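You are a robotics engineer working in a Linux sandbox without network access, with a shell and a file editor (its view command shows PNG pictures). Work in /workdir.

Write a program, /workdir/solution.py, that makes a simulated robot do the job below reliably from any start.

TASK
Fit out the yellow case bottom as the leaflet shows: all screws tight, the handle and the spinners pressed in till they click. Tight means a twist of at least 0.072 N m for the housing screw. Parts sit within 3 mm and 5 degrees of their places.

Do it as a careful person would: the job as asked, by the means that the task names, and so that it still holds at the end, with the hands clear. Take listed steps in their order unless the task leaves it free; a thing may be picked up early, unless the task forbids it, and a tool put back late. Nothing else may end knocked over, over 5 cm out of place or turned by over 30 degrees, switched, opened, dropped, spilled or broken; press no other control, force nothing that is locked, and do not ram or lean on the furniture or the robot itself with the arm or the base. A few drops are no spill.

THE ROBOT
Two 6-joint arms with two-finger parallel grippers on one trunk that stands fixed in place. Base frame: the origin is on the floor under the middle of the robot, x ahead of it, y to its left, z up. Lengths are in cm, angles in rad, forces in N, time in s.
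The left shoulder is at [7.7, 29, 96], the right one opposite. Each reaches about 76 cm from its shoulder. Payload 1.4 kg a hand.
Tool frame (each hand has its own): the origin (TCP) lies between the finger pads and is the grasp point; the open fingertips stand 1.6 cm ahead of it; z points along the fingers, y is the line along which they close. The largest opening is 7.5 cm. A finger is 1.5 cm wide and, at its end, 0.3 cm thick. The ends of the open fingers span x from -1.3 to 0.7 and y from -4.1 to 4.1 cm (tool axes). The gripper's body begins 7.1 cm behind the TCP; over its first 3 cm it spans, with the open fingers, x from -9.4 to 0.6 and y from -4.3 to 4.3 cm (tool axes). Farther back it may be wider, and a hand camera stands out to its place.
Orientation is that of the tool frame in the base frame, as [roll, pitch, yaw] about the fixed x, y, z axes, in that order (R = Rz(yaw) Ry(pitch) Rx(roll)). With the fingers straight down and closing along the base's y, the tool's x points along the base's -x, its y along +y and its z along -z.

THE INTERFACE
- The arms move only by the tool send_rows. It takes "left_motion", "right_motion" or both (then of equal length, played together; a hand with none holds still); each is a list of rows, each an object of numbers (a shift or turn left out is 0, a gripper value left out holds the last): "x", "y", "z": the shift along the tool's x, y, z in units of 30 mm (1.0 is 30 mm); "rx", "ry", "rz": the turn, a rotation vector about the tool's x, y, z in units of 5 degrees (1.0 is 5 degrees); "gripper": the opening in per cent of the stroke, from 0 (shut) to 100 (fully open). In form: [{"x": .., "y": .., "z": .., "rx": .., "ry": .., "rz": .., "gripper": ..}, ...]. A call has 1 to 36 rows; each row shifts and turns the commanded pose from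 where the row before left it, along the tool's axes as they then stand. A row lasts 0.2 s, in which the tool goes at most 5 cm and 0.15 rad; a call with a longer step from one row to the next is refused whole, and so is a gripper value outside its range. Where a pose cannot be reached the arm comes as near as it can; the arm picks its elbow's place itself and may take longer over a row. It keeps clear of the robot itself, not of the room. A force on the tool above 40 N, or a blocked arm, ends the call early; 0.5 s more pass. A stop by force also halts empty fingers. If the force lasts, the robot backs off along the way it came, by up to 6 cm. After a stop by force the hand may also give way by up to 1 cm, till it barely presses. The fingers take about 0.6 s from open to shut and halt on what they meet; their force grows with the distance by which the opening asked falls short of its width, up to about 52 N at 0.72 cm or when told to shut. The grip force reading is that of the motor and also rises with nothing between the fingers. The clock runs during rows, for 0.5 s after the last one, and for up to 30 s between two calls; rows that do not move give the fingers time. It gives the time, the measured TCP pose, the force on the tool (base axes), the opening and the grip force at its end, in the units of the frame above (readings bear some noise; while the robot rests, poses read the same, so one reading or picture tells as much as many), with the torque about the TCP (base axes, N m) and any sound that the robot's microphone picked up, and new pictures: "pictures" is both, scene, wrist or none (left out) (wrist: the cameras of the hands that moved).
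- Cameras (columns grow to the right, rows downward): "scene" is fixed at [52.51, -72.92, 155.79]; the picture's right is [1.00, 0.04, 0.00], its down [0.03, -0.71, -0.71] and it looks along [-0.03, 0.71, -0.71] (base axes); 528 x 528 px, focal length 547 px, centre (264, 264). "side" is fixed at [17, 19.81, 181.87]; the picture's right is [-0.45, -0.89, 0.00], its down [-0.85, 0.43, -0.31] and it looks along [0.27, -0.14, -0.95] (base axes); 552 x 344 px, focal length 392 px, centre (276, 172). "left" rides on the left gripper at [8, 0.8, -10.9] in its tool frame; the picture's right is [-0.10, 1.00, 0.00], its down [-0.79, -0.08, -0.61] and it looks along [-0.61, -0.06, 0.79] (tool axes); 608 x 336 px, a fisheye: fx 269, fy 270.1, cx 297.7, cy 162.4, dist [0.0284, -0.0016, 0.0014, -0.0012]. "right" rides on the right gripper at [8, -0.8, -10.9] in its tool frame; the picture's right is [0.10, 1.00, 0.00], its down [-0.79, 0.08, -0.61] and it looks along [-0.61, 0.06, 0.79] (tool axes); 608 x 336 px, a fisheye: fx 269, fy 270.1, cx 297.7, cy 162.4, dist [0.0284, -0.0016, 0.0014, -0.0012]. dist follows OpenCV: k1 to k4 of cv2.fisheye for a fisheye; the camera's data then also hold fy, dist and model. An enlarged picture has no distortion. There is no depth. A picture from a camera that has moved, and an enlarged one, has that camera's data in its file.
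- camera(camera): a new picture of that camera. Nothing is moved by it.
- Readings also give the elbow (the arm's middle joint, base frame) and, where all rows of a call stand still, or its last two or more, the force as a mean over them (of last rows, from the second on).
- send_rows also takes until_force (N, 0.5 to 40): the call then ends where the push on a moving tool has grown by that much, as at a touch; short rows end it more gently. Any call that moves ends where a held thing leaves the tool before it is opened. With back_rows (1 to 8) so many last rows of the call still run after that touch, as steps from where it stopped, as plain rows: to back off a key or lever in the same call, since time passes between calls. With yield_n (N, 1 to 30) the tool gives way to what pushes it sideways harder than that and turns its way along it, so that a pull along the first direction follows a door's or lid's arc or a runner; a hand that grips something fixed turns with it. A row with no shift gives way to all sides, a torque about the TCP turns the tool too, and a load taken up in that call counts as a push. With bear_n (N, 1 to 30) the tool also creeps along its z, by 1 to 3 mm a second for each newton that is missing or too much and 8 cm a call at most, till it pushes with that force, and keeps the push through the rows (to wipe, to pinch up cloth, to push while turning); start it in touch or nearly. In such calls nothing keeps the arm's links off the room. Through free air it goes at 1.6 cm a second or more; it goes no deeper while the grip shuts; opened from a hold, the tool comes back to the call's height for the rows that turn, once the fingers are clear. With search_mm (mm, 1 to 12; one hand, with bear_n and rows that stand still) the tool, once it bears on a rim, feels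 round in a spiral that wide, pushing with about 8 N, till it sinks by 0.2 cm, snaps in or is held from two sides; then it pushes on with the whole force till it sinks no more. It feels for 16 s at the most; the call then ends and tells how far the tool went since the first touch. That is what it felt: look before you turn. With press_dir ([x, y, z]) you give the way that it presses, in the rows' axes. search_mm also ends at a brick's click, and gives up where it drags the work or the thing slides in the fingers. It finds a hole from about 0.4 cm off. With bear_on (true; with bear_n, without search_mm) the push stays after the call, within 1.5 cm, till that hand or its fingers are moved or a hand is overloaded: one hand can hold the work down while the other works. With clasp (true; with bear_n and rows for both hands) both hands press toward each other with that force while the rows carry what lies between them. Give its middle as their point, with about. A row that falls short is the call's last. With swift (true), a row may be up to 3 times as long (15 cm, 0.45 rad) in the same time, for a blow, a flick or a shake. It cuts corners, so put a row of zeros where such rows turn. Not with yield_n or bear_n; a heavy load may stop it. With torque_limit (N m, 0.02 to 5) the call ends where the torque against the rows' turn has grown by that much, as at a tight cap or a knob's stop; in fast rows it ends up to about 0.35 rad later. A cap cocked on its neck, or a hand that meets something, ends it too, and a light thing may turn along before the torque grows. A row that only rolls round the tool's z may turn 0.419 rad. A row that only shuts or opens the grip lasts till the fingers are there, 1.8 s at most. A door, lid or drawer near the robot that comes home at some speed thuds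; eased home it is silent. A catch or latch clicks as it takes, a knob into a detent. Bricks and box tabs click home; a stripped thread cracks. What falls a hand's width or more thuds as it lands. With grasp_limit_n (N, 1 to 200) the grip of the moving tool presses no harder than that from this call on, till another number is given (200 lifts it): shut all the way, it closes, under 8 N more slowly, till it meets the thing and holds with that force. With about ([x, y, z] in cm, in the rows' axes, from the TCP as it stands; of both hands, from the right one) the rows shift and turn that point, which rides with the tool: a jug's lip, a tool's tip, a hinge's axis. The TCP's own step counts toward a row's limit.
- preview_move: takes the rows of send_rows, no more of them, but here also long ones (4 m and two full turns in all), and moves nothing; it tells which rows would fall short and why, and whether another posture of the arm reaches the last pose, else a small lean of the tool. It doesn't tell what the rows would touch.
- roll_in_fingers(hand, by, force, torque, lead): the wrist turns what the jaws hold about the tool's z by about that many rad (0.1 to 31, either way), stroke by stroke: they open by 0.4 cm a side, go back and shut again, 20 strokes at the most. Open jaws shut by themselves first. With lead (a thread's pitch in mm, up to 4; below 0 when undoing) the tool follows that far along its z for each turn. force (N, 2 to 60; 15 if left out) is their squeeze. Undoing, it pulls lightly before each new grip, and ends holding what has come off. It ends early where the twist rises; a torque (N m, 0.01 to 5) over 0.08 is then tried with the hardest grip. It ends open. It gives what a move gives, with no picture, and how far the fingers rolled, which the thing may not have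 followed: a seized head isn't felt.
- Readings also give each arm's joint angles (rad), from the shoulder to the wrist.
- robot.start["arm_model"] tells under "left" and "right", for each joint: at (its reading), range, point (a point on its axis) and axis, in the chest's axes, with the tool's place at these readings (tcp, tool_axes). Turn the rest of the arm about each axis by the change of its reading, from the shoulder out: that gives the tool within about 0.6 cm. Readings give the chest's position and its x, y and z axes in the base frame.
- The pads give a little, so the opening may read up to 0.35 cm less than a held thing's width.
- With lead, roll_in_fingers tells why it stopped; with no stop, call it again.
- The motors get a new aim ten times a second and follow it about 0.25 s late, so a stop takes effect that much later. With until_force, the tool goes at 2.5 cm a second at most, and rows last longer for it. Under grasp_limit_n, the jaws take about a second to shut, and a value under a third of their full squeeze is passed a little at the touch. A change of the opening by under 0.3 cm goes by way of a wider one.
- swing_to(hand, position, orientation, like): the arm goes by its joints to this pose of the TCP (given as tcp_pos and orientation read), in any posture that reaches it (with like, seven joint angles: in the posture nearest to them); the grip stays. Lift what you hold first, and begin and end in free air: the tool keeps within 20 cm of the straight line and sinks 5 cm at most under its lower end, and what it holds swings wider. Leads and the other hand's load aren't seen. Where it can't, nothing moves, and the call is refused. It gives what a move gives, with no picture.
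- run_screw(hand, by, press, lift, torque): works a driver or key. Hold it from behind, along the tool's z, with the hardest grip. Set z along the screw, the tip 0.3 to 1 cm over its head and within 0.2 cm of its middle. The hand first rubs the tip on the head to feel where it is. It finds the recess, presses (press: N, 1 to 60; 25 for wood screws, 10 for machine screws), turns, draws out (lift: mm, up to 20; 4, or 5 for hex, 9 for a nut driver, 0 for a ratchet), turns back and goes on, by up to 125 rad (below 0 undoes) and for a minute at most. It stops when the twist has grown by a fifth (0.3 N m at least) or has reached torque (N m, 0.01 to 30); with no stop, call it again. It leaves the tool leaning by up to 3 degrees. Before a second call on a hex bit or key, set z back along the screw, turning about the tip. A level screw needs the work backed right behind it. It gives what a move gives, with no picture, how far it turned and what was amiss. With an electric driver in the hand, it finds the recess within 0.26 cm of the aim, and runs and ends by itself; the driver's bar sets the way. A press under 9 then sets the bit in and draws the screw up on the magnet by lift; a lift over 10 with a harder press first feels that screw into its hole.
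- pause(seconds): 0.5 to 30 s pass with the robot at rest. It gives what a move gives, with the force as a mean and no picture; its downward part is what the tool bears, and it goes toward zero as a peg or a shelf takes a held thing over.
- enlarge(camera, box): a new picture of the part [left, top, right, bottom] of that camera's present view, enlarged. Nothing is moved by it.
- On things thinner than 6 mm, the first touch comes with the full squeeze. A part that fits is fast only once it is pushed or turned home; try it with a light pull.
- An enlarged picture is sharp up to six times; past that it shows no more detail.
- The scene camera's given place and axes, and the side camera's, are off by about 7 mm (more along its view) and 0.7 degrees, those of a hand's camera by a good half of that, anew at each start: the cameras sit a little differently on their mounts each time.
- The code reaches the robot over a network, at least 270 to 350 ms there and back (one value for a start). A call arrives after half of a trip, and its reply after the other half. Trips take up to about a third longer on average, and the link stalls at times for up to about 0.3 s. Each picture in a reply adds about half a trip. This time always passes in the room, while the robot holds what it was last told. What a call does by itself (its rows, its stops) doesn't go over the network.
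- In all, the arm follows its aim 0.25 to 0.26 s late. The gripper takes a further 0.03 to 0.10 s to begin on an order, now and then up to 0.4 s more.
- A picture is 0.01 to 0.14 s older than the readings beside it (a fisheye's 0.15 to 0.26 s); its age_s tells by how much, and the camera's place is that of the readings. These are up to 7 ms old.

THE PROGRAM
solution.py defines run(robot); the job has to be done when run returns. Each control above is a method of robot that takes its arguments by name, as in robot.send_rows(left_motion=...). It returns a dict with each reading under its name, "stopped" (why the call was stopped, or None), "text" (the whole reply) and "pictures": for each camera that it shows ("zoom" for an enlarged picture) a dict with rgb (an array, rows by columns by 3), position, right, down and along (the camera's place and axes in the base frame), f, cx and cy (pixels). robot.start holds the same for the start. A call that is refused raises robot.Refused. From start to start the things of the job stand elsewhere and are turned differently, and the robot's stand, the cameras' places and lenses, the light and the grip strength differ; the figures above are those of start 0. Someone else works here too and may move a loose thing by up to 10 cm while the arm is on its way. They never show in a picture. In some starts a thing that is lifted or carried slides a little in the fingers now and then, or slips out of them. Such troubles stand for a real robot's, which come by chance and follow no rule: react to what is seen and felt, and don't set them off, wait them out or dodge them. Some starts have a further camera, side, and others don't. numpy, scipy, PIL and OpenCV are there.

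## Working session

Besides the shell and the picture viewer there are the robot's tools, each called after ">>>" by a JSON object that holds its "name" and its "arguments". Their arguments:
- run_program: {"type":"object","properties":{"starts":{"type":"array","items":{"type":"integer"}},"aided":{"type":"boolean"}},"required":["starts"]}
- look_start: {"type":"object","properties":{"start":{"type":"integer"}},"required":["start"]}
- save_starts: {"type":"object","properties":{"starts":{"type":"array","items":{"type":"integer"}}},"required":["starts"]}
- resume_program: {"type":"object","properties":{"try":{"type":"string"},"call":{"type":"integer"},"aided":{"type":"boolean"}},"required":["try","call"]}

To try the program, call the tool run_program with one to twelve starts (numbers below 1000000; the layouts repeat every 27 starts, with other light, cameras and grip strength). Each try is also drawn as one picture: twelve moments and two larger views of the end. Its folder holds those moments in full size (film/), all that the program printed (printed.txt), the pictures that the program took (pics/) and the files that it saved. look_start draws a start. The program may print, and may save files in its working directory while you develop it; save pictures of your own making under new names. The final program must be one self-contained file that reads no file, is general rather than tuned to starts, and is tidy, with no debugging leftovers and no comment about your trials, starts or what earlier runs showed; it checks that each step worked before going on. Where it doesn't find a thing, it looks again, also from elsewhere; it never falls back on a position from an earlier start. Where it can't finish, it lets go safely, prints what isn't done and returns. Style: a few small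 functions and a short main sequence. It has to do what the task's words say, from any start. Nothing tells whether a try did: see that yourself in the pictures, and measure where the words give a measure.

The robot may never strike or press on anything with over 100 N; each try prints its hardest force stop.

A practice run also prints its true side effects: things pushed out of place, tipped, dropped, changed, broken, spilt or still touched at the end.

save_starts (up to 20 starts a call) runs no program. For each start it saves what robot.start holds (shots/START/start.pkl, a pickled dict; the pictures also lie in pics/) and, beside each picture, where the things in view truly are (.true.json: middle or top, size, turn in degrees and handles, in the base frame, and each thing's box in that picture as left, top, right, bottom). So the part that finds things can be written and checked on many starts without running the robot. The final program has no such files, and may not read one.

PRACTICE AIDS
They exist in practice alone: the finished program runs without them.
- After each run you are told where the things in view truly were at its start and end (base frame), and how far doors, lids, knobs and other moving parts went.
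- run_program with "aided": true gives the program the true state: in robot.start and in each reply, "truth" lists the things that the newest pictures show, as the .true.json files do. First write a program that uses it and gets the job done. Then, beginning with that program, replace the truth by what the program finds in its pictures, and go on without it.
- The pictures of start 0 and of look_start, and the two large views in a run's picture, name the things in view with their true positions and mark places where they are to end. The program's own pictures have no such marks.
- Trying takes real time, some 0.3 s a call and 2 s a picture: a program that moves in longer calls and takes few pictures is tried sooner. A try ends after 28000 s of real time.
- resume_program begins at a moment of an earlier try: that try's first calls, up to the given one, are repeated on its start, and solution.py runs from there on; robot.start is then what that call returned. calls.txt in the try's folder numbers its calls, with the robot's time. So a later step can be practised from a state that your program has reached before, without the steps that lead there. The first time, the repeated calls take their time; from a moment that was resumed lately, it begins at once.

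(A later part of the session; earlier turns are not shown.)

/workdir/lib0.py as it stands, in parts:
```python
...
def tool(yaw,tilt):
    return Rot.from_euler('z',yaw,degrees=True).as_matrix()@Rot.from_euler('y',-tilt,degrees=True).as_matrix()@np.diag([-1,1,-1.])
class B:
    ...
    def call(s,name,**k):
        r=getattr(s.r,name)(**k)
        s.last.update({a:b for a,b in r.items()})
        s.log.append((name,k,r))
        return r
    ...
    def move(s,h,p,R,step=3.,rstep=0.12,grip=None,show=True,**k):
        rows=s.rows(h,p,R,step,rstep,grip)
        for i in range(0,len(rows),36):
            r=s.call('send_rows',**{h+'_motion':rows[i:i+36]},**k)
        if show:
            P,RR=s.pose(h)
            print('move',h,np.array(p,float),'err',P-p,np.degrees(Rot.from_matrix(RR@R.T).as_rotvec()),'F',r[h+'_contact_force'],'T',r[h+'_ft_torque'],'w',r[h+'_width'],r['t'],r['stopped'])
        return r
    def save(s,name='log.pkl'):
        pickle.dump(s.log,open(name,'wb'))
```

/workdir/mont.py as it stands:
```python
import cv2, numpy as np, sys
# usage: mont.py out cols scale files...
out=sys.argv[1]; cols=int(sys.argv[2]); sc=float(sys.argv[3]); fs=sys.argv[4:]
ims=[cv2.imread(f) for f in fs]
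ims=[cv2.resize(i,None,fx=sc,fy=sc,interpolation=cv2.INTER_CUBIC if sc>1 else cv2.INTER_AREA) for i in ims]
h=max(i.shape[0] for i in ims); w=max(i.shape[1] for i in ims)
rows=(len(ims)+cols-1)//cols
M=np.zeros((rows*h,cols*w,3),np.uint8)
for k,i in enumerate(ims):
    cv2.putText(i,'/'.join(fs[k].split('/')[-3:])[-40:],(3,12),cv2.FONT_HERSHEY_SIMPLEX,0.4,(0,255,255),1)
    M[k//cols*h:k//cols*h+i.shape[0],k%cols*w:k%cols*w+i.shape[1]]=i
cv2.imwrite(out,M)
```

View /tmp/a.png

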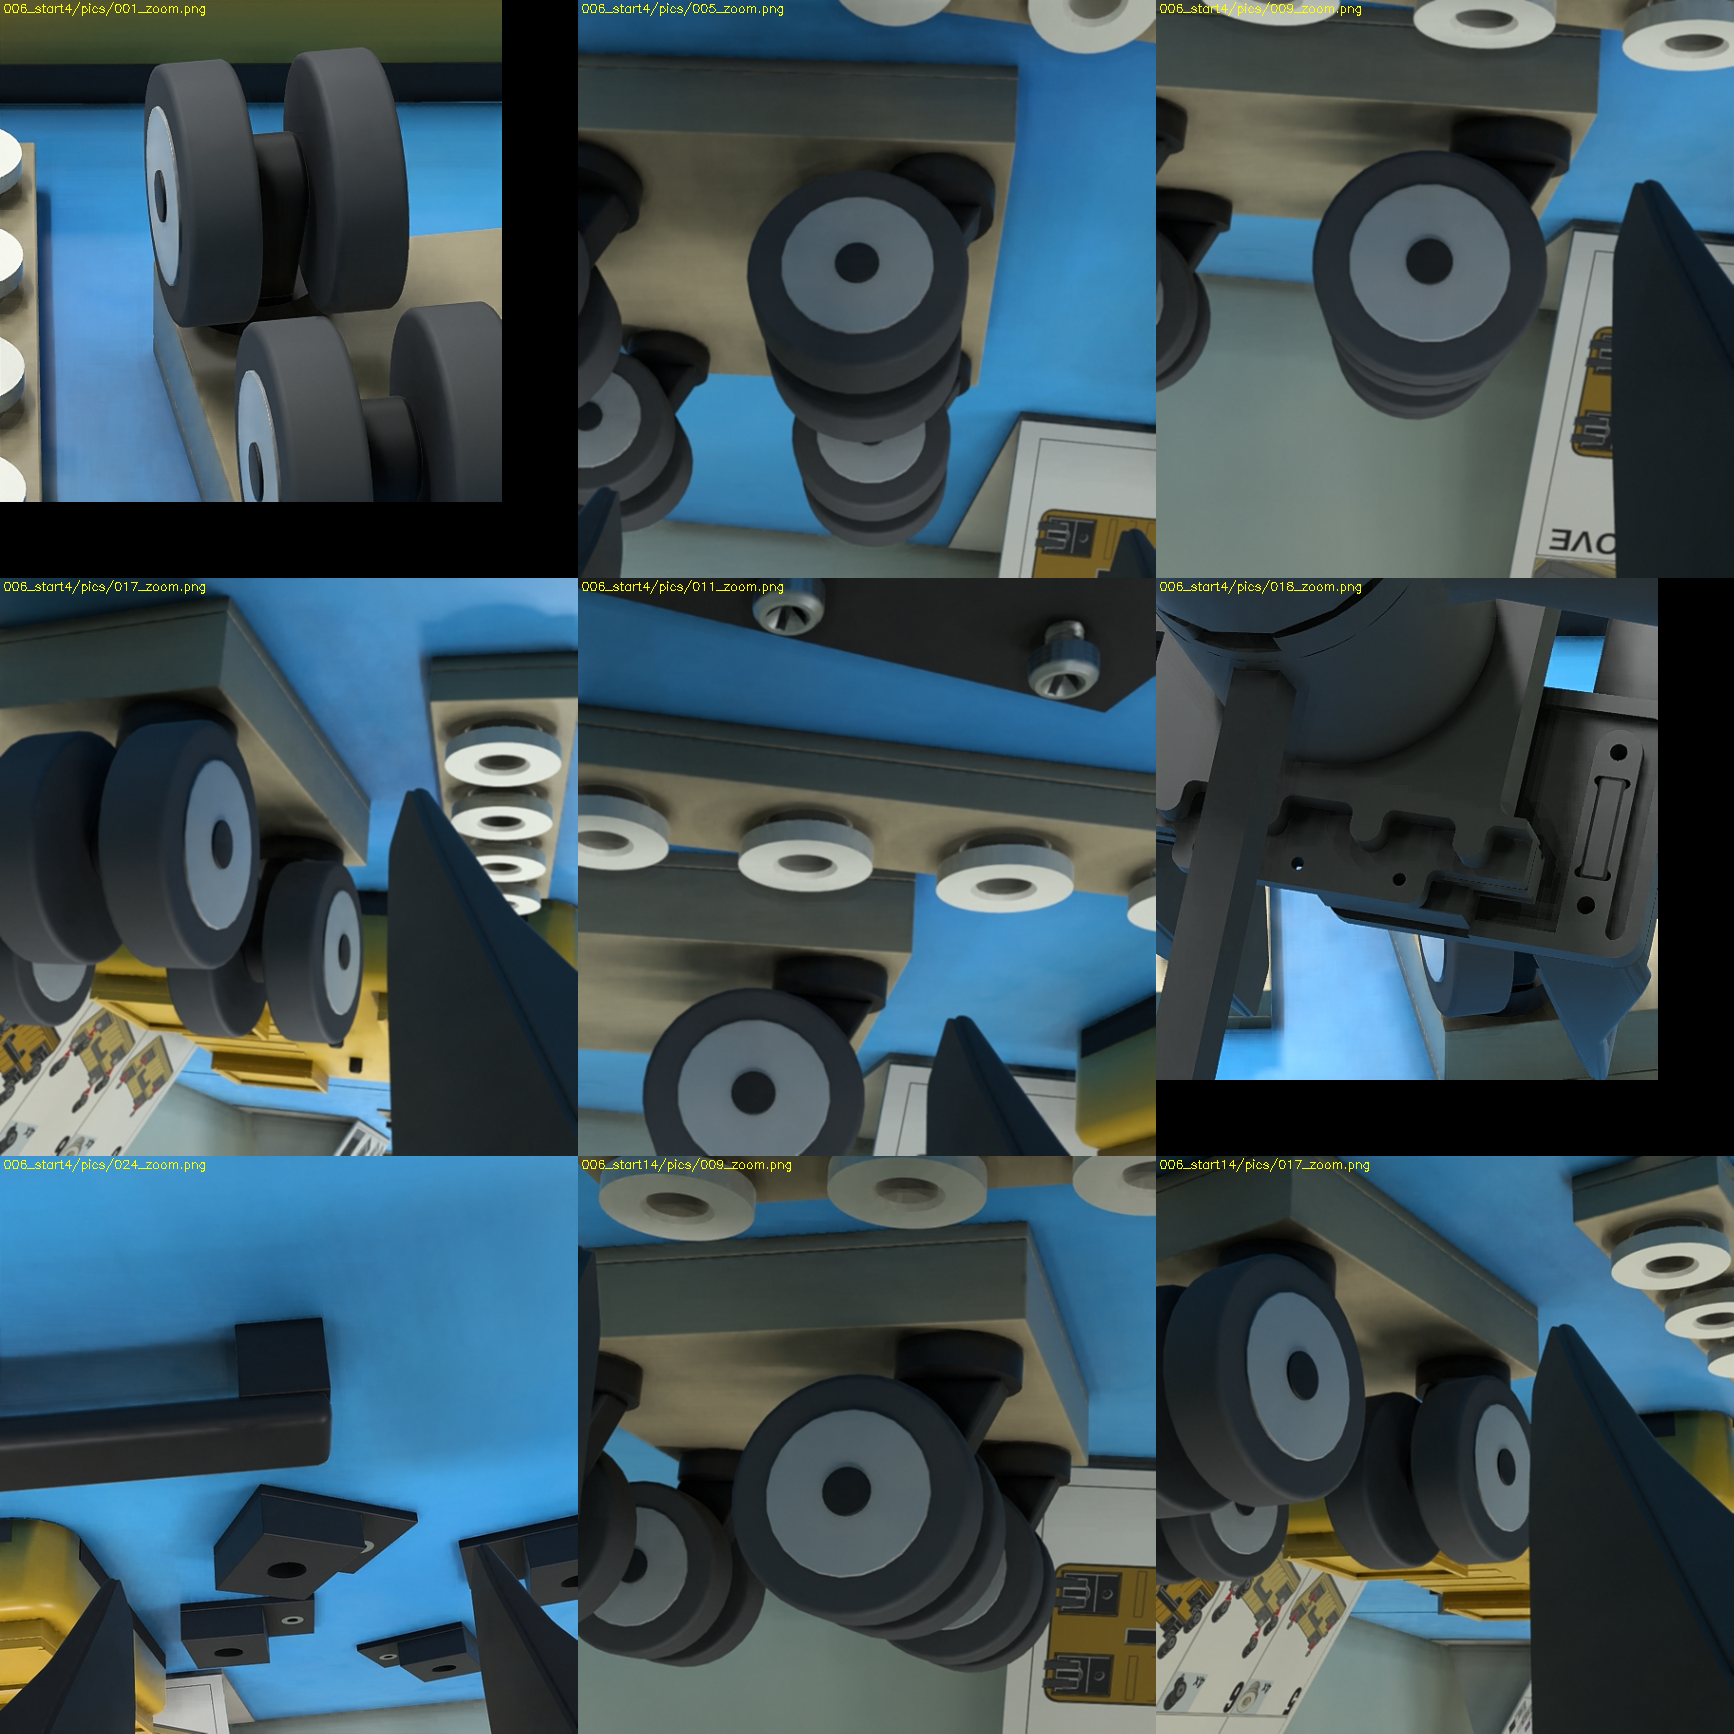

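```bash
cd /workdir
mkdir -p src; cat > src/a_head.py <<'EOF'
import cv2
import numpy as np
from scipy.optimize import least_squares
from scipy.spatial import ConvexHull
from scipy.spatial.transform import Rotation

DEG = np.pi / 180
UP = np.array([0.0, 0.0, 1.0])


# ---------------------------------------------------------------- poses (4 x 4 matrices, cm)

def pose(shift=(0, 0, 0), turn=(0, 0, 0)):
    T = np.eye(4)
    T[:3, :3] = Rotation.from_rotvec(turn).as_matrix()
    T[:3, 3] = shift
    return T


def flat(x=0.0, y=0.0, z=0.0, yaw=0.0):
    return pose((x, y, z), yaw * UP)


def inv(T):
    return np.linalg.inv(T)


def apply(T, points):
    return np.asarray(points, float) @ T[:3, :3].T + T[:3, 3]


def yaw_of(T):
    return np.arctan2(T[1, 0], T[0, 0])


def wrap(angle):
    return (angle + np.pi) % (2 * np.pi) - np.pi


def unit(v):
    return v / (np.linalg.norm(v, axis=-1, keepdims=True) + 1e-12)


def gap(A, B):
    """Shift and turn, in base axes, that take pose A to pose B."""
    return np.r_[B[:3, 3] - A[:3, 3], Rotation.from_matrix(B[:3, :3] @ A[:3, :3].T).as_rotvec()]


def nudged(T, step):
    """Pose T shifted and turned about its own origin, in base axes."""
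    out = pose(turn=step[3:]) @ T
    out[:3, 3] = T[:3, 3] + step[:3]
    return out


EOF
cat > src/b_shapes.py <<'EOF'
# ---------------------------------------------------------------- shapes of the things

DARK, YELLOW, BLUE, LIGHT, WOOD, ANY = range(6)


class Shape:
    """A union of convex solids, each given as (corner points, tone), with points along its edges."""

    def __init__(self, solids, spacing=0.3):
        self.solids, rows = [], []
        for points, tone in solids:
            hull = ConvexHull(points)
            middle = (hull.min_bound + hull.max_bound) / 2
            self.solids.append((np.unique(hull.equations.round(6), axis=0), tone, middle,
                                np.linalg.norm(hull.points - middle, axis=1).max()))
            for i, k in np.argwhere(hull.neighbors > np.arange(len(hull.neighbors))[:, None]):
                n1, n2 = hull.equations[[i, hull.neighbors[i, k]], :3]
                a, b = hull.points[np.delete(hull.simplices[i], k)]
                length = np.linalg.norm(b - a)
                if n1 @ n2 < 0.9999 and length > 0.03:
                    count = int(np.ceil(length / spacing))
                    rows += [np.r_[a + (b - a) * (j + 0.5) / count, (b - a) / length, n1, n2] for j in range(count)]
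        self.points, self.tangents, self.normals1, self.normals2 = np.split(np.array(rows), 4, axis=1)

    def cast(self, eye, rays):
        """Distance, tone and face normal of the first hit of each ray, all in the shape's axes."""
        depth, tones, faces = np.full(len(rays), np.inf), np.full(len(rays), ANY), np.zeros((len(rays), 3))
        for planes, tone, middle, radius in self.solids:
            near = np.flatnonzero((middle - eye) @ (middle - eye) - (rays @ (middle - eye)) ** 2 < radius ** 2)
            slope = rays[near] @ planes[:, :3].T + 1e-12
            reach = -(planes[:, :3] @ eye + planes[:, 3]) / slope
            entry = np.where(slope < 0, reach, -np.inf)
            first = entry.max(axis=1)
            hit = (first > 0) & (first < np.where(slope > 0, reach, np.inf).min(axis=1)) & (first < depth[near])
            depth[near[hit]], tones[near[hit]] = first[hit], tone
            faces[near[hit]] = planes[entry[hit].argmax(axis=1), :3]
        return depth, tones, faces


def box(xs, ys, zs):
    return np.array([(x, y, z) for x in xs for y in ys for z in zs], float)


def lathe(profile, x=0.0, y=0.0, sides=20):
    """Points of a body turned about the vertical through (x, y); the profile lists (radius, z)."""
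    angles = np.arange(sides) * 2 * np.pi / sides
    return np.array([(x + r * np.cos(a), y + r * np.sin(a), z) for r, z in profile for a in angles])


def disc(radius, z, x=0.0, y=0.0, sides=20):
    return lathe([(radius, z - 0.02), (radius, z + 0.004)], x, y, sides)


EOF
cat > src/c_vision.py <<'EOF'
# ---------------------------------------------------------------- seeing

class View:
    """A picture with the pose of its camera, and the other things that may hide what is looked for."""

    def __init__(self, picture, camera, others=()):
        self.camera, self.eye, self.others = camera, camera[:3, 3], list(others)
        self.focal = np.array([picture["f"], picture.get("fy", picture["f"])])
        self.dist = picture.get("dist")
        self.centre = np.array([picture["cx"], picture["cy"]]) - 0.5
        self.rgb = cv2.GaussianBlur(picture["rgb"].astype(np.float32), (0, 0), 0.7)
        self.size = np.array(self.rgb.shape[1::-1])
        self.tones = tone_maps(self.rgb)

    def project(self, points):
        v = (points - self.eye) @ self.camera[:3, :3]
        if self.dist is None:
            return self.centre + self.focal * v[..., :2] / np.maximum(v[..., 2:], 1e-3)
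        side = np.linalg.norm(v[..., :2], axis=-1, keepdims=True) + 1e-9
        angle = np.arctan2(side, v[..., 2:])
        bend = np.polyval([*self.dist[::-1], 1], np.minimum(angle, 1.3) ** 2)
        return self.centre + self.focal * v[..., :2] / side * angle * bend

    def rays(self, pixels):
        v = (pixels - self.centre) / self.focal
        if self.dist is None:
            return unit(np.c_[v, np.ones(len(v))]) @ self.camera[:3, :3].T
        angle = radius = np.linalg.norm(v, axis=1) + 1e-9
        for _ in range(4):
            angle = radius / np.polyval([*self.dist[::-1], 1], angle ** 2)
        return np.c_[v * (np.sin(angle) / radius)[:, None], np.cos(angle)] @ self.camera[:3, :3].T

    def inside(self, pixels):
        ok = np.all((pixels > 3) & (pixels < self.size - 4), axis=-1)
        return ok if self.dist is None else ok & (np.linalg.norm(pixels - self.centre, axis=-1) < 0.47 * self.size[0])

    def cast(self, things, pixels):
        """Distance, tone, face normal and number of the thing that each pixel should show."""
        rays, count = self.rays(pixels), len(pixels)
        depth, tones, faces, which = np.full(count, np.inf), np.full(count, ANY), np.zeros((count, 3)), np.full(count, -1)
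        for i, (shape, T) in enumerate(things):
            d, tone, face = shape.cast(apply(inv(T), self.eye), rays @ T[:3, :3])
            hit = d < depth
            depth[hit], tones[hit], faces[hit], which[hit] = d[hit], tone[hit], face[hit] @ T[:3, :3].T, i
        return depth, tones, faces, which


def sample(image, pixels):
    rows = np.asarray(pixels, np.float32).reshape(-1, pixels.shape[-2], 2)
    values = cv2.remap(image, rows, None, cv2.INTER_LINEAR, borderMode=cv2.BORDER_REPLICATE)
    return values.reshape(pixels.shape[:-1] + image.shape[2:])


def tone_maps(rgb):
    """How well each pixel agrees, from 0 to 1, with DARK, YELLOW, BLUE and LIGHT."""
    def ramp(value, low, high):
        return np.clip((value - low) / (high - low), 0, 1)
    value = rgb.max(axis=2)
    bright = value / max(np.percentile(value[::4, ::4], 85), 90)
    warm = (rgb[..., 0] - rgb[..., 2]) / (rgb.sum(axis=2) + 40)
    dark = ramp(bright - 0.9 * np.maximum(warm, -0.4 * warm), 0.58 - 0.12, 0.28) if False else ramp(bright + 0.8 * np.maximum(warm, -0.5 * warm), 0.6, 0.42)
    yellow, blue = ramp(warm, 0.08, 0.2) * (1 - dark), ramp(-warm, 0.12, 0.22) * (1 - dark)
    return np.dstack([dark, yellow, blue, 1 - dark - yellow - blue]).astype(np.float32)


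class Outline:
    """The edge points of a shape that a view should show, and the tones on their two sides."""

    def __init__(self, view, shape, T, limit=900):
        points = apply(T, shape.points)
        toward = view.eye - points
        face1, face2 = (np.sum(n @ T[:3, :3].T * toward, axis=1) > 0 for n in (shape.normals1, shape.normals2))
        sharp = np.sum(shape.normals1 * shape.normals2, axis=1) < 0.75
        pixels = view.project(points)
        keep = np.flatnonzero(((face1 != face2) | (face1 & sharp)) & view.inside(pixels))
        points, pixels, distance = points[keep], pixels[keep], np.linalg.norm(toward[keep], axis=1)
        across = unit(view.project(points + 0.01 * shape.tangents[keep] @ T[:3, :3].T) - pixels)[:, ::-1] * (1, -1)
        things = [(shape, T)] + view.others
        found = view.cast(things, np.concatenate([pixels - across, pixels + across]))
        depth, tones, faces, which = (np.array(np.split(a, 2)) for a in found)
        slack = 0.05 + 5 * distance / view.focal[0]
        seen = (depth.min(axis=0) > distance - slack) & np.any((which == 0) & (depth < distance + slack), axis=0)
        seen &= (tones[0] != tones[1]) | (np.sum(faces[0] * faces[1], axis=1) < 0.8) | (np.ptp(np.minimum(depth, 999), axis=0) > 3 * slack)
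        index = np.flatnonzero(seen)
        index = index[np.linspace(0, len(index) - 1, min(limit, len(index))).astype(int)]
        self.view, self.points, self.across, self.tones = view, shape.points[keep][index], across[index], tones[:, index]

    def motion(self, T):
        """Pixels of the points at pose T, and their rates of change with the six parts of a nudge."""
        pixels = self.view.project(apply(T, self.points))
        moved = [self.view.project(apply(nudged(T, 1e-4 * step), self.points)) for step in np.eye(6)]
        return pixels, (np.array(moved) - pixels) * 1e4

    def agreement(self, pixels, width):
        """How well the tones on both sides of the points agree with the picture, for many sets of pixels."""
        marked = np.flatnonzero(self.tones[0] != self.tones[1])
        pixels, across = pixels[..., marked, :], self.across[marked]
        signs = np.zeros((len(marked), 6))
        signs[np.arange(len(marked)), self.tones[0, marked]], signs[np.arange(len(marked)), self.tones[1, marked]] = -1, 1
        signs = unit(signs[:, :4]) / np.sqrt(2)
        maps = cv2.GaussianBlur(self.view.tones, (0, 0), width / 2)
        step = sample(maps, pixels + width * across) - sample(maps, pixels - width * across)
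        return np.sum(step * signs, axis=(-1, -2)) / max(len(marked), 1)

    def offsets(self, pixels, reach):
        """For each point, how far off the best edge of the picture lies and how clear that edge is."""
        steps = np.arange(-reach - 1.5, reach + 1.6, 0.5)
        along = self.across[:, None, ::-1] * (1, -1)
        line = pixels[:, None] + steps[:, None] * self.across[:, None]
        profile = sum(sample(self.view.rgb, line + k * along) for k in (-1, 0, 1)) / 3
        slope = profile[:, 4:] - profile[:, :-4]
        size = np.linalg.norm(slope, axis=2)
        lighter = 1.0 * (self.tones[0] == DARK) - (self.tones[1] == DARK)
        warmer = (1.0 * (self.tones[1] == YELLOW) - (self.tones[0] == YELLOW))
        wrong = np.where((warmer != 0)[:, None], warmer[:, None] * (slope[..., 0] - slope[..., 2]), lighter[:, None] * slope.sum(axis=2)) < 0
        contrast = size / (np.linalg.norm(profile[:, 2:-2], axis=2) + 30)
        typical = np.where(self.tones[0] != self.tones[1], 0.35, 0.08)[:, None]
        peak = (size[:, 1:-1] >= size[:, :-2]) & (size[:, 1:-1] > size[:, 2:]) & ~wrong[:, 1:-1]
        clear = peak * (contrast ** 2 / (contrast ** 2 + typical ** 2))[:, 1:-1]
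        best = np.argmax(clear * np.exp(-0.7 * (steps[3:-3] / reach) ** 2), axis=1)
        rows = np.arange(len(best))
        before, at, after = (size[rows, best + k] for k in range(3))
        shift = np.clip(0.25 * (after - before) / np.maximum(2 * at - before - after, 1e-6), -0.25, 0.25)
        return steps[3:-3][best] + shift, clear[rows, best]


def rough_fit(outline, T, spread):
    """Search the poses within the given spread of T for the one whose tones agree best with the picture."""
    pixels, rates = outline.motion(T)
    draws = np.random.default_rng(0).standard_normal((600, 6))
    best, root = np.zeros(6), np.eye(6)
    rates = (spread.T @ rates.reshape(6, -1))
    for _ in range(7):
        trials = best + draws @ root.T
        moves = (trials @ rates).reshape(len(trials), -1, 2)
        width = np.clip(0.35 * np.median(moves.std(axis=0)), 1.5, 10)
        score = outline.agreement(pixels + moves, width) - 0.003 * np.sum(trials ** 2, axis=1)
        elite = trials[np.argsort(-score)[:25]]
        best, root = elite.mean(axis=0), np.linalg.cholesky(1.3 * np.cov(elite.T) + 0.1 * root @ root.T)
    return nudged(T, spread @ best)


def fine_fit(outlines, T, prior, spread, reaches):
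    """Pull the outlines onto the pictures' edges. Gives the pose, the share of points that match, and the covariance."""
    stiff = np.linalg.inv(spread @ spread.T)
    for reach in reaches:
        rows, offsets, clears = [], [], []
        for outline in outlines:
            pixels, rates = outline.motion(T)
            offset, clear = outline.offsets(pixels, reach)
            rows.append(np.sum(rates * outline.across, axis=2).T)
            offsets.append(offset)
            clears.append(clear)
        A, b, clear, step = np.concatenate(rows), np.concatenate(offsets), np.concatenate(clears), np.zeros(6)
        for scale in (1.0, 0.6, 0.4, 0.3):
            weight = 0.5 * clear / (1 + ((b - A @ step) / (scale * reach)) ** 2) ** 2
            H = stiff + A.T @ (weight[:, None] * A)
            step = np.linalg.solve(H, stiff @ gap(T, prior) + A.T @ (weight * b))
        T = nudged(T, step)
    return T, np.mean((clear > 0.3) & (np.abs(b - A @ step) < 1.2)), np.linalg.inv(H)


def fit(views, shape, prior, spread, start=None):
    """Pose of a shape near the prior pose; spread maps six unit deviations to a nudge."""
    T = prior if start is None else start
    for stage in ("rough", (5, 4, 3), (2.5, 2, 2, 2)):
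        outlines = [o for o in (Outline(v, shape, T, 300 if stage == "rough" else 900) for v in views) if len(o.points) > 12]
        if not outlines:
            return prior, 0.0, spread @ spread.T
        if stage == "rough":
            T = rough_fit(outlines[0], T, spread) if start is None else T
        else:
            T, match, covariance = fine_fit(outlines, T, prior, spread, stage)
    return T, match, covariance


EOF
cat > dev.py <<'EOF'
import pickle,json,glob,sys,time
exec(open('/workdir/src/a_head.py').read()+open('/workdir/src/b_shapes.py').read()+open('/workdir/src/c_vision.py').read())
np.set_printoptions(precision=3,suppress=True,linewidth=200)
def loadpic(path):
    p=json.load(open(path[:-4]+'.json')); p['rgb']=cv2.imread(path)[...,::-1].copy(); return p
def campose(p):
    T=np.eye(4); T[:3,:3]=Rotation.from_matrix(np.array([p['right'],p['down'],p['along']]).T).as_matrix(); T[:3,3]=p['position']; return T
def draw(view,items,scale=2,flip=False,crop=None):
    im=cv2.resize(np.clip(view.rgb*1.3,0,255).astype(np.uint8)[...,::-1],None,fx=scale,fy=scale,interpolation=cv2.INTER_CUBIC).copy()
    for (shape,T),col in zip(items,[(0,0,255),(0,255,0),(255,0,255),(255,255,0)]*5):
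        o=Outline(view,shape,T,5000)
        for u in view.project(apply(T,o.points)):
            c=np.round((u+0.5)*scale-0.5).astype(int); im[c[1]:c[1]+2,c[0]:c[0]+2]=col
    if crop: im=im[int(crop[1]*scale):int(crop[3]*scale),int(crop[0]*scale):int(crop[2]*scale)]
    return im[::-1,::-1].copy() if flip else im
def tile(ims,cols,out):
    h=max(i.shape[0] for i in ims); w=max(i.shape[1] for i in ims)
    M=np.zeros(((len(ims)+cols-1)//cols*h,cols*w,3),np.uint8)
    for k,i in enumerate(ims): M[k//cols*h:k//cols*h+i.shape[0],k%cols*w:k%cols*w+i.shape[1]]=i
    cv2.imwrite(out,M)
def about_eye(T,eye,shift,turn):
    S=np.diag(np.r_[np.ones(3)*shift,np.ones(3)*turn]); r=T[:3,3]-eye
    S[:3,3:]=turn*np.cross(np.eye(3),r).T
    return S
EOF
cat > models0.py <<'EOF'
G=dict(L=17,W=10.5,deck=4.05,R=1.6,r=1.0,sl=15.2,sw=8.7,sh=0.8,so=0.03,px=11.8,py=6.2,pl=4.15,pw=3.25,floor=4.8,rim=5.2,cl=0.05,ch=0.15,cz=0.15,hx=9.4,hr=0.25,peg=5.0,pr=0.35,pz=5.0,pc=0.12,rw=0.6,r1=2.0,r2=6.0,ri=3.0,ro=9.4,rh=0.06)
def case_solids(g,ribs=True):
    a=np.linspace(0,np.pi/2,6)
    body=[(sx*(g['L']-g['R']+(g['R']-g['r']+g['r']*np.cos(v))*np.cos(u)),sy*(g['W']-g['R']+(g['R']-g['r']+g['r']*np.cos(v))*np.sin(u)),z) for sx in(-1,1) for sy in(-1,1) for u in a for v,z in [(0,0.0)]+[(v,g['deck']-g['r']+g['r']*np.sin(v)) for v in a]]
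    S=[(np.array(body),YELLOW),(box((-g['sl'],g['sl']),(-g['W']-g['so'],g['W']+g['so']),(0,g['sh'])),DARK),(box((-g['L']-g['so'],g['L']+g['so']),(-g['sw'],g['sw']),(0,g['sh'])),DARK)]
    for sx in(-1,1):
        S.append((lathe([(g['pr'],g['deck']),(g['pr'],g['pz']-g['pc']),(g['pr']-g['pc'],g['pz'])],sx*g['peg'],0,12),DARK))
        for sy in(-1,1):
            c=np.array([sx*g['px'],sy*g['py'],0])
            S.append((box((-g['pl'],g['pl']),(-g['pw'],g['pw']),(g['deck'],g['floor']))+c,YELLOW))
            S.append((disc(g['hr'],g['floor'],sx*g['hx'],sy*g['py'],12),DARK))
            for k in(-1,1):
                prof=lambda o,i:[(o,g['floor']),(o,g['rim']),(i+g['cl']+g['ch'],g['rim']),(i+g['cl'],g['rim']-g['cz']),(i+g['cl'],g['floor'])]
                S.append((np.array([(k*u,e*g['pw'],z) for u,z in prof(g['pl'],3.7) for e in(-1,1)])+c,YELLOW))
                S.append((np.array([(e*g['pl'],k*u,z) for u,z in prof(g['pw'],2.8) for e in(-1,1)])+c,YELLOW))
            if ribs:
              for x in (g['r1'],g['r2']): S.append((box((sx*x-g['rw'],sx*x+g['rw']),(sy*g['ri'],sy*g['ro']),(g['deck']-.01,g['deck']+g['rh'])),YELLOW))
    return S
EOF
cat > t4.py <<'EOF'
from dev import *
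exec(open('models0.py').read())
t=time.time(); C=Shape(case_solids(G)); print(len(C.points),time.time()-t)
T0=flat(54.6,3.3,74,-92*DEG)
ims=[]
for n in ['004_zoom','007_zoom','003_zoom','017_zoom']:
    p=loadpic(f'runs/005_start0/pics/{n}.png'); v=View(p,campose(p)); t=time.time()
    T,m,cov=fit([v],C,T0,about_eye(T0,v.eye,0.7,(3 if n>'014' else .7)*DEG)); print(n,gap(T0,T),m,time.time()-t)
    ims.append(draw(v,[(C,T)],1.5))
tile(ims,2,'/tmp/a.png')
EOF
python3 t4.py
```

```text
8646 0.2111208438873291
004_zoom [ 0.379 -0.352  0.054  0.004  0.01  -0.012] 0.6519114688128773 0.1916806697845459
007_zoom [ 0.343 -0.464  0.201  0.001  0.009 -0.012] 0.7262931034482759 0.11736750602722168
003_zoom [ 0.372 -0.169 -0.099  0.003  0.011 -0.012] 0.8744444444444445 0.4139823913574219
017_zoom [-0.599 -0.12   0.05   0.007  0.014 -0.036] 0.6522222222222223 0.20302438735961914
```

View /tmp/a.png

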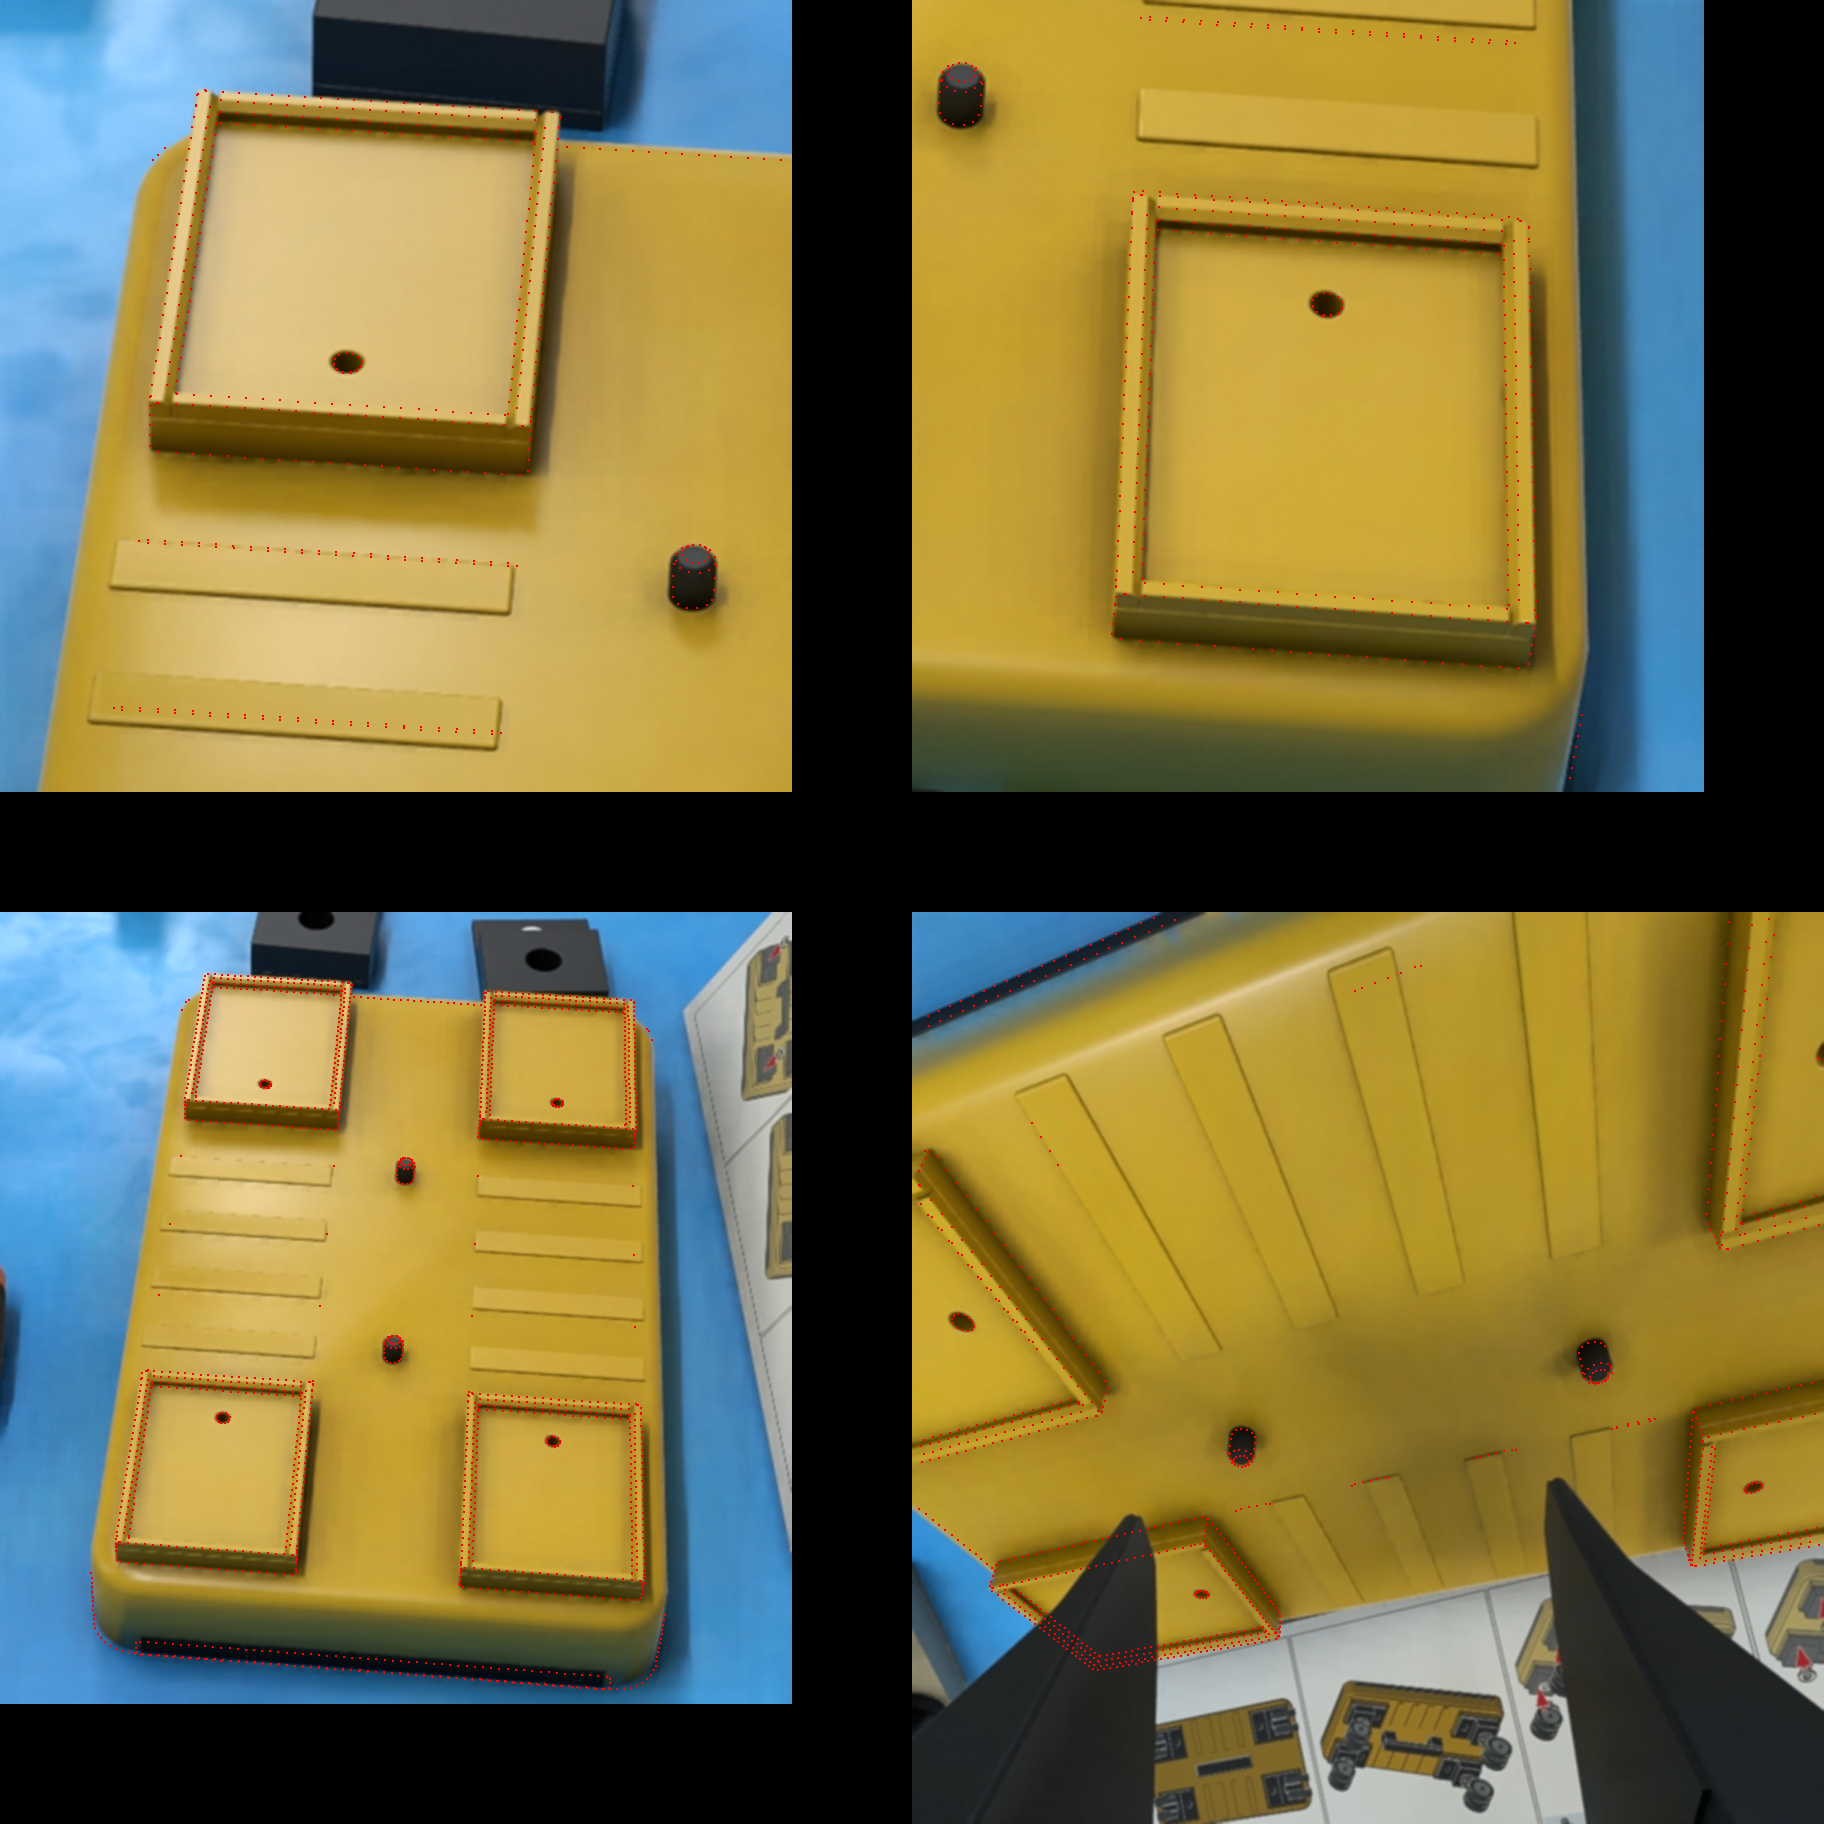

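```bash
cd /workdir; python3 - <<'EOF'
s=open('src/c_vision.py').read()
s=s.replace("""        slack = 0.05 + 5 * distance / view.focal[0]
        seen = (depth.min(axis=0) > distance - slack) & np.any((which == 0) & (depth < distance + slack), axis=0)
""","""        slack = 0.05 + 5 * distance / view.focal[0]
        seen = (depth.max(axis=0) > distance - slack) & (depth.min(axis=0) > distance - 0.4 - 2 * slack)
        seen &= np.any((which == 0) & (depth < distance + slack), axis=0)
""")
s=s.replace("ramp(bright - 0.9 * np.maximum(warm, -0.4 * warm), 0.58 - 0.12, 0.28) if False else ","")
open('src/c_vision.py','w').write(s)
EOF
cat > e4.py <<'EOF'
import builtins
def print(*a): builtins.print(*a,file=open('log.txt','a'))
def run(robot):
    b=B(robot)
    def zoom(cam,p,half):
        c=robot.start['pictures'][cam]
        Rc=np.array([c['right'],c['down'],c['along']]); pc=np.array(c['position'])
        if cam in('left','right'):
            P0=np.array(robot.start[cam+'_tcp_pos']); R0=Rot.from_euler('xyz',robot.start[cam+'_orientation']).as_matrix()
            P,R=b.pose(cam); p=R0@R.T@(np.array(p)-P)+P0
        v=Rc@(np.array(p)-pc)
        if 'dist' in c:
            th=np.arctan2(np.hypot(v[0],v[1]),v[2]); uv=c['f']*th*(1+.028*th*th)*v[:2]/np.hypot(v[0],v[1])+[c['cx'],c['cy']]
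        else: uv=c['f']*v[:2]/v[2]+[c['cx'],c['cy']]
        H,W=c['rgb'].shape[:2]
        u=int(np.clip(uv[0],half,W-half)); v=int(np.clip(uv[1],half,H-half))
        b.call('enlarge',camera=cam,box=[u-half,v-half,u+half,v+half])
    def go(h,p,R,**k):
        b.move(h,p,R); b.move(h,p,R,**k)
    sc=np.array(robot.start['pictures']['scene']['position'])
    p=np.array([42,-22,90.]); y=p+[0,0,4]-sc; y/=np.linalg.norm(y); x=np.cross(y,[0,0,-1]); x/=np.linalg.norm(x)
    go('right',p,np.array([x,y,np.cross(x,y)]).T,grip=0); zoom('scene',p+[3,3,3],50)
    zoom('right',b.pose('right')[0],50)
    go('right',p,np.array([x,y,np.cross(x,y)]).T,grip=100,pictures='wrist')
    go('right',[56,-14,92],tool(10,30),pictures='wrist'); zoom('right',[70,-12,80],70);  zoom('right',[70,-4,80],70)
    go('right',[42,-30,86],tool(0,-10),pictures='wrist'); zoom('right',[38.5,-32,75],110); zoom('right',[46.4,-26,75],110)
    go('right',[37,-30,79],tool(10,10),pictures='wrist'); zoom('right',[37.7,-30,75.5],50)
    go('right',[46,-26,80],tool(0,10),pictures='wrist'); zoom('right',[46.4,-26,75.5],70)
    go('right',[46,-28,92],tool(0,10)); go('right',[54,-30,90],tool(-10,20),pictures='wrist'); zoom('right',[60,-30,78],100)
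    go('right',[50,-42,90],tool(50,15),pictures='wrist'); zoom('right',[58,-34,78],100)
    go('right',[50,-18,90],tool(-50,25),pictures='wrist'); zoom('right',[58,-28,78],100)
    go('right',[30,-45,98],tool(0,0))
    go('left',[42,34,88],tool(0,-10),pictures='wrist'); zoom('left',[43,36,75],110)
    go('left',[42,40,82],tool(-20,25),pictures='wrist'); zoom('left',[45,37,75],110)
    go('left',[46,28,82],tool(30,25),pictures='wrist'); zoom('left',[50,31,75],110)
    go('left',[49,36,84],tool(-60,10),pictures='wrist'); zoom('left',[50,29,75],80)
    b.save()
EOF
cat lib0.py e4.py > solution.py
```

```text
(no output)
```

>>> {"name": "run_program", "arguments": {"starts": [0], "aided": true}}

```text
start 0: the program ran to its end; ended at 61 s after 45 calls; force stops 0; side effects: none; picture: runs/007_start0/film.png
truly, at the start (base frame, cm): case bottom middle [54.6, 3.3, 76.6], turned -92.0 degrees; swivel bush middle [46.1, -20.1, 75.2], turned -87.0 degrees; swivel bush middle [46.3, -24.1, 75.2], turned -87.0 degrees; wheel housing middle [50.6, 28.9, 75.1], turned -95.0 degrees; wheel housing middle [49.1, 40.1, 75.1], turned 83.0 degrees; swivel bush middle [46.5, -28.1, 75.2], turned -87.0 degrees; wheel housing middle [61.0, 26.5, 75.1], turned -86.0 degrees; swivel bush middle [46.8, -32.1, 75.2], turned -87.0 degrees; wheel housing middle [66.4, 37.5, 75.1], turned 74.0 degrees; housing screw middle [36.6, -26.3, 75.2], turned -73.0 degrees; twin spinner middle [59.4, -24.4, 78.3], turned -121.0 degrees; housing screw middle [37.7, -30.1, 75.2], turned -73.0 degrees; twin spinner middle [54.7, -32.1, 78.3], turned -121.0 degrees; housing screw middle [38.9, -33.9, 75.2], turned -73.0 degrees; twin spinner middle [67.1, -29.1, 78.3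], turned -121.0 degrees; housing screw middle [40.0, -37.8, 75.2], turned -73.0 degrees
truly, at the end (base frame, cm): case bottom middle [54.6, 3.3, 76.6], turned -92.0 degrees; swivel bush middle [46.1, -20.1, 75.2], turned -87.0 degrees; swivel bush middle [46.3, -24.1, 75.2], turned -87.0 degrees; wheel housing middle [50.6, 28.9, 75.1], turned -95.0 degrees; wheel housing middle [49.1, 40.1, 75.1], turned 83.0 degrees; swivel bush middle [46.5, -28.1, 75.2], turned -87.0 degrees; wheel housing middle [61.0, 26.5, 75.1], turned -86.0 degrees; swivel bush middle [46.8, -32.1, 75.2], turned -87.0 degrees; wheel housing middle [66.4, 37.5, 75.1], turned 74.0 degrees; twin spinner middle [59.4, -24.4, 78.3], turned -121.0 degrees; housing screw middle [37.7, -30.1, 75.2], turned -73.0 degrees; twin spinner middle [54.7, -32.1, 78.3], turned -121.0 degrees; twin spinner middle [67.1, -29.1, 78.3], turned -121.0 degrees; housing screw middle [40.0, -37.8, 75.2], turned -73.0 degrees; twin spinner middle [62.4, -36.8, 78.3], turned -121.0 degrees; grab handle middle [41.6, 36.8, 75.6], turned -88.0 degrees
```

```bash
cd /workdir; P=$(ls -d runs/*_start0 | tail -1); echo $P; ls $P/pics/*.png | xargs -n1 basename | tr '\n' ' '; python3 mont.py /tmp/a.png 2 1.3 $(ls $P/pics/*zoom.png | head -4)
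```

```text
runs/007_start0
000_left.png 000_right.png 000_scene.png 000_side.png 003_zoom.png 004_zoom.png 007_right.png 009_right.png 011_zoom.png 012_zoom.png 014_right.png 015_zoom.png 016_zoom.png 019_right.png 020_zoom.png 022_right.png 024_zoom.png 028_right.png 030_zoom.png 032_right.png 033_zoom.png 036_right.png 037_zoom.png 042_left.png 043_zoom.png 046_left.png 047_zoom.png 049_left.png 050_zoom.png 053_left.png 054_zoom.png 
```

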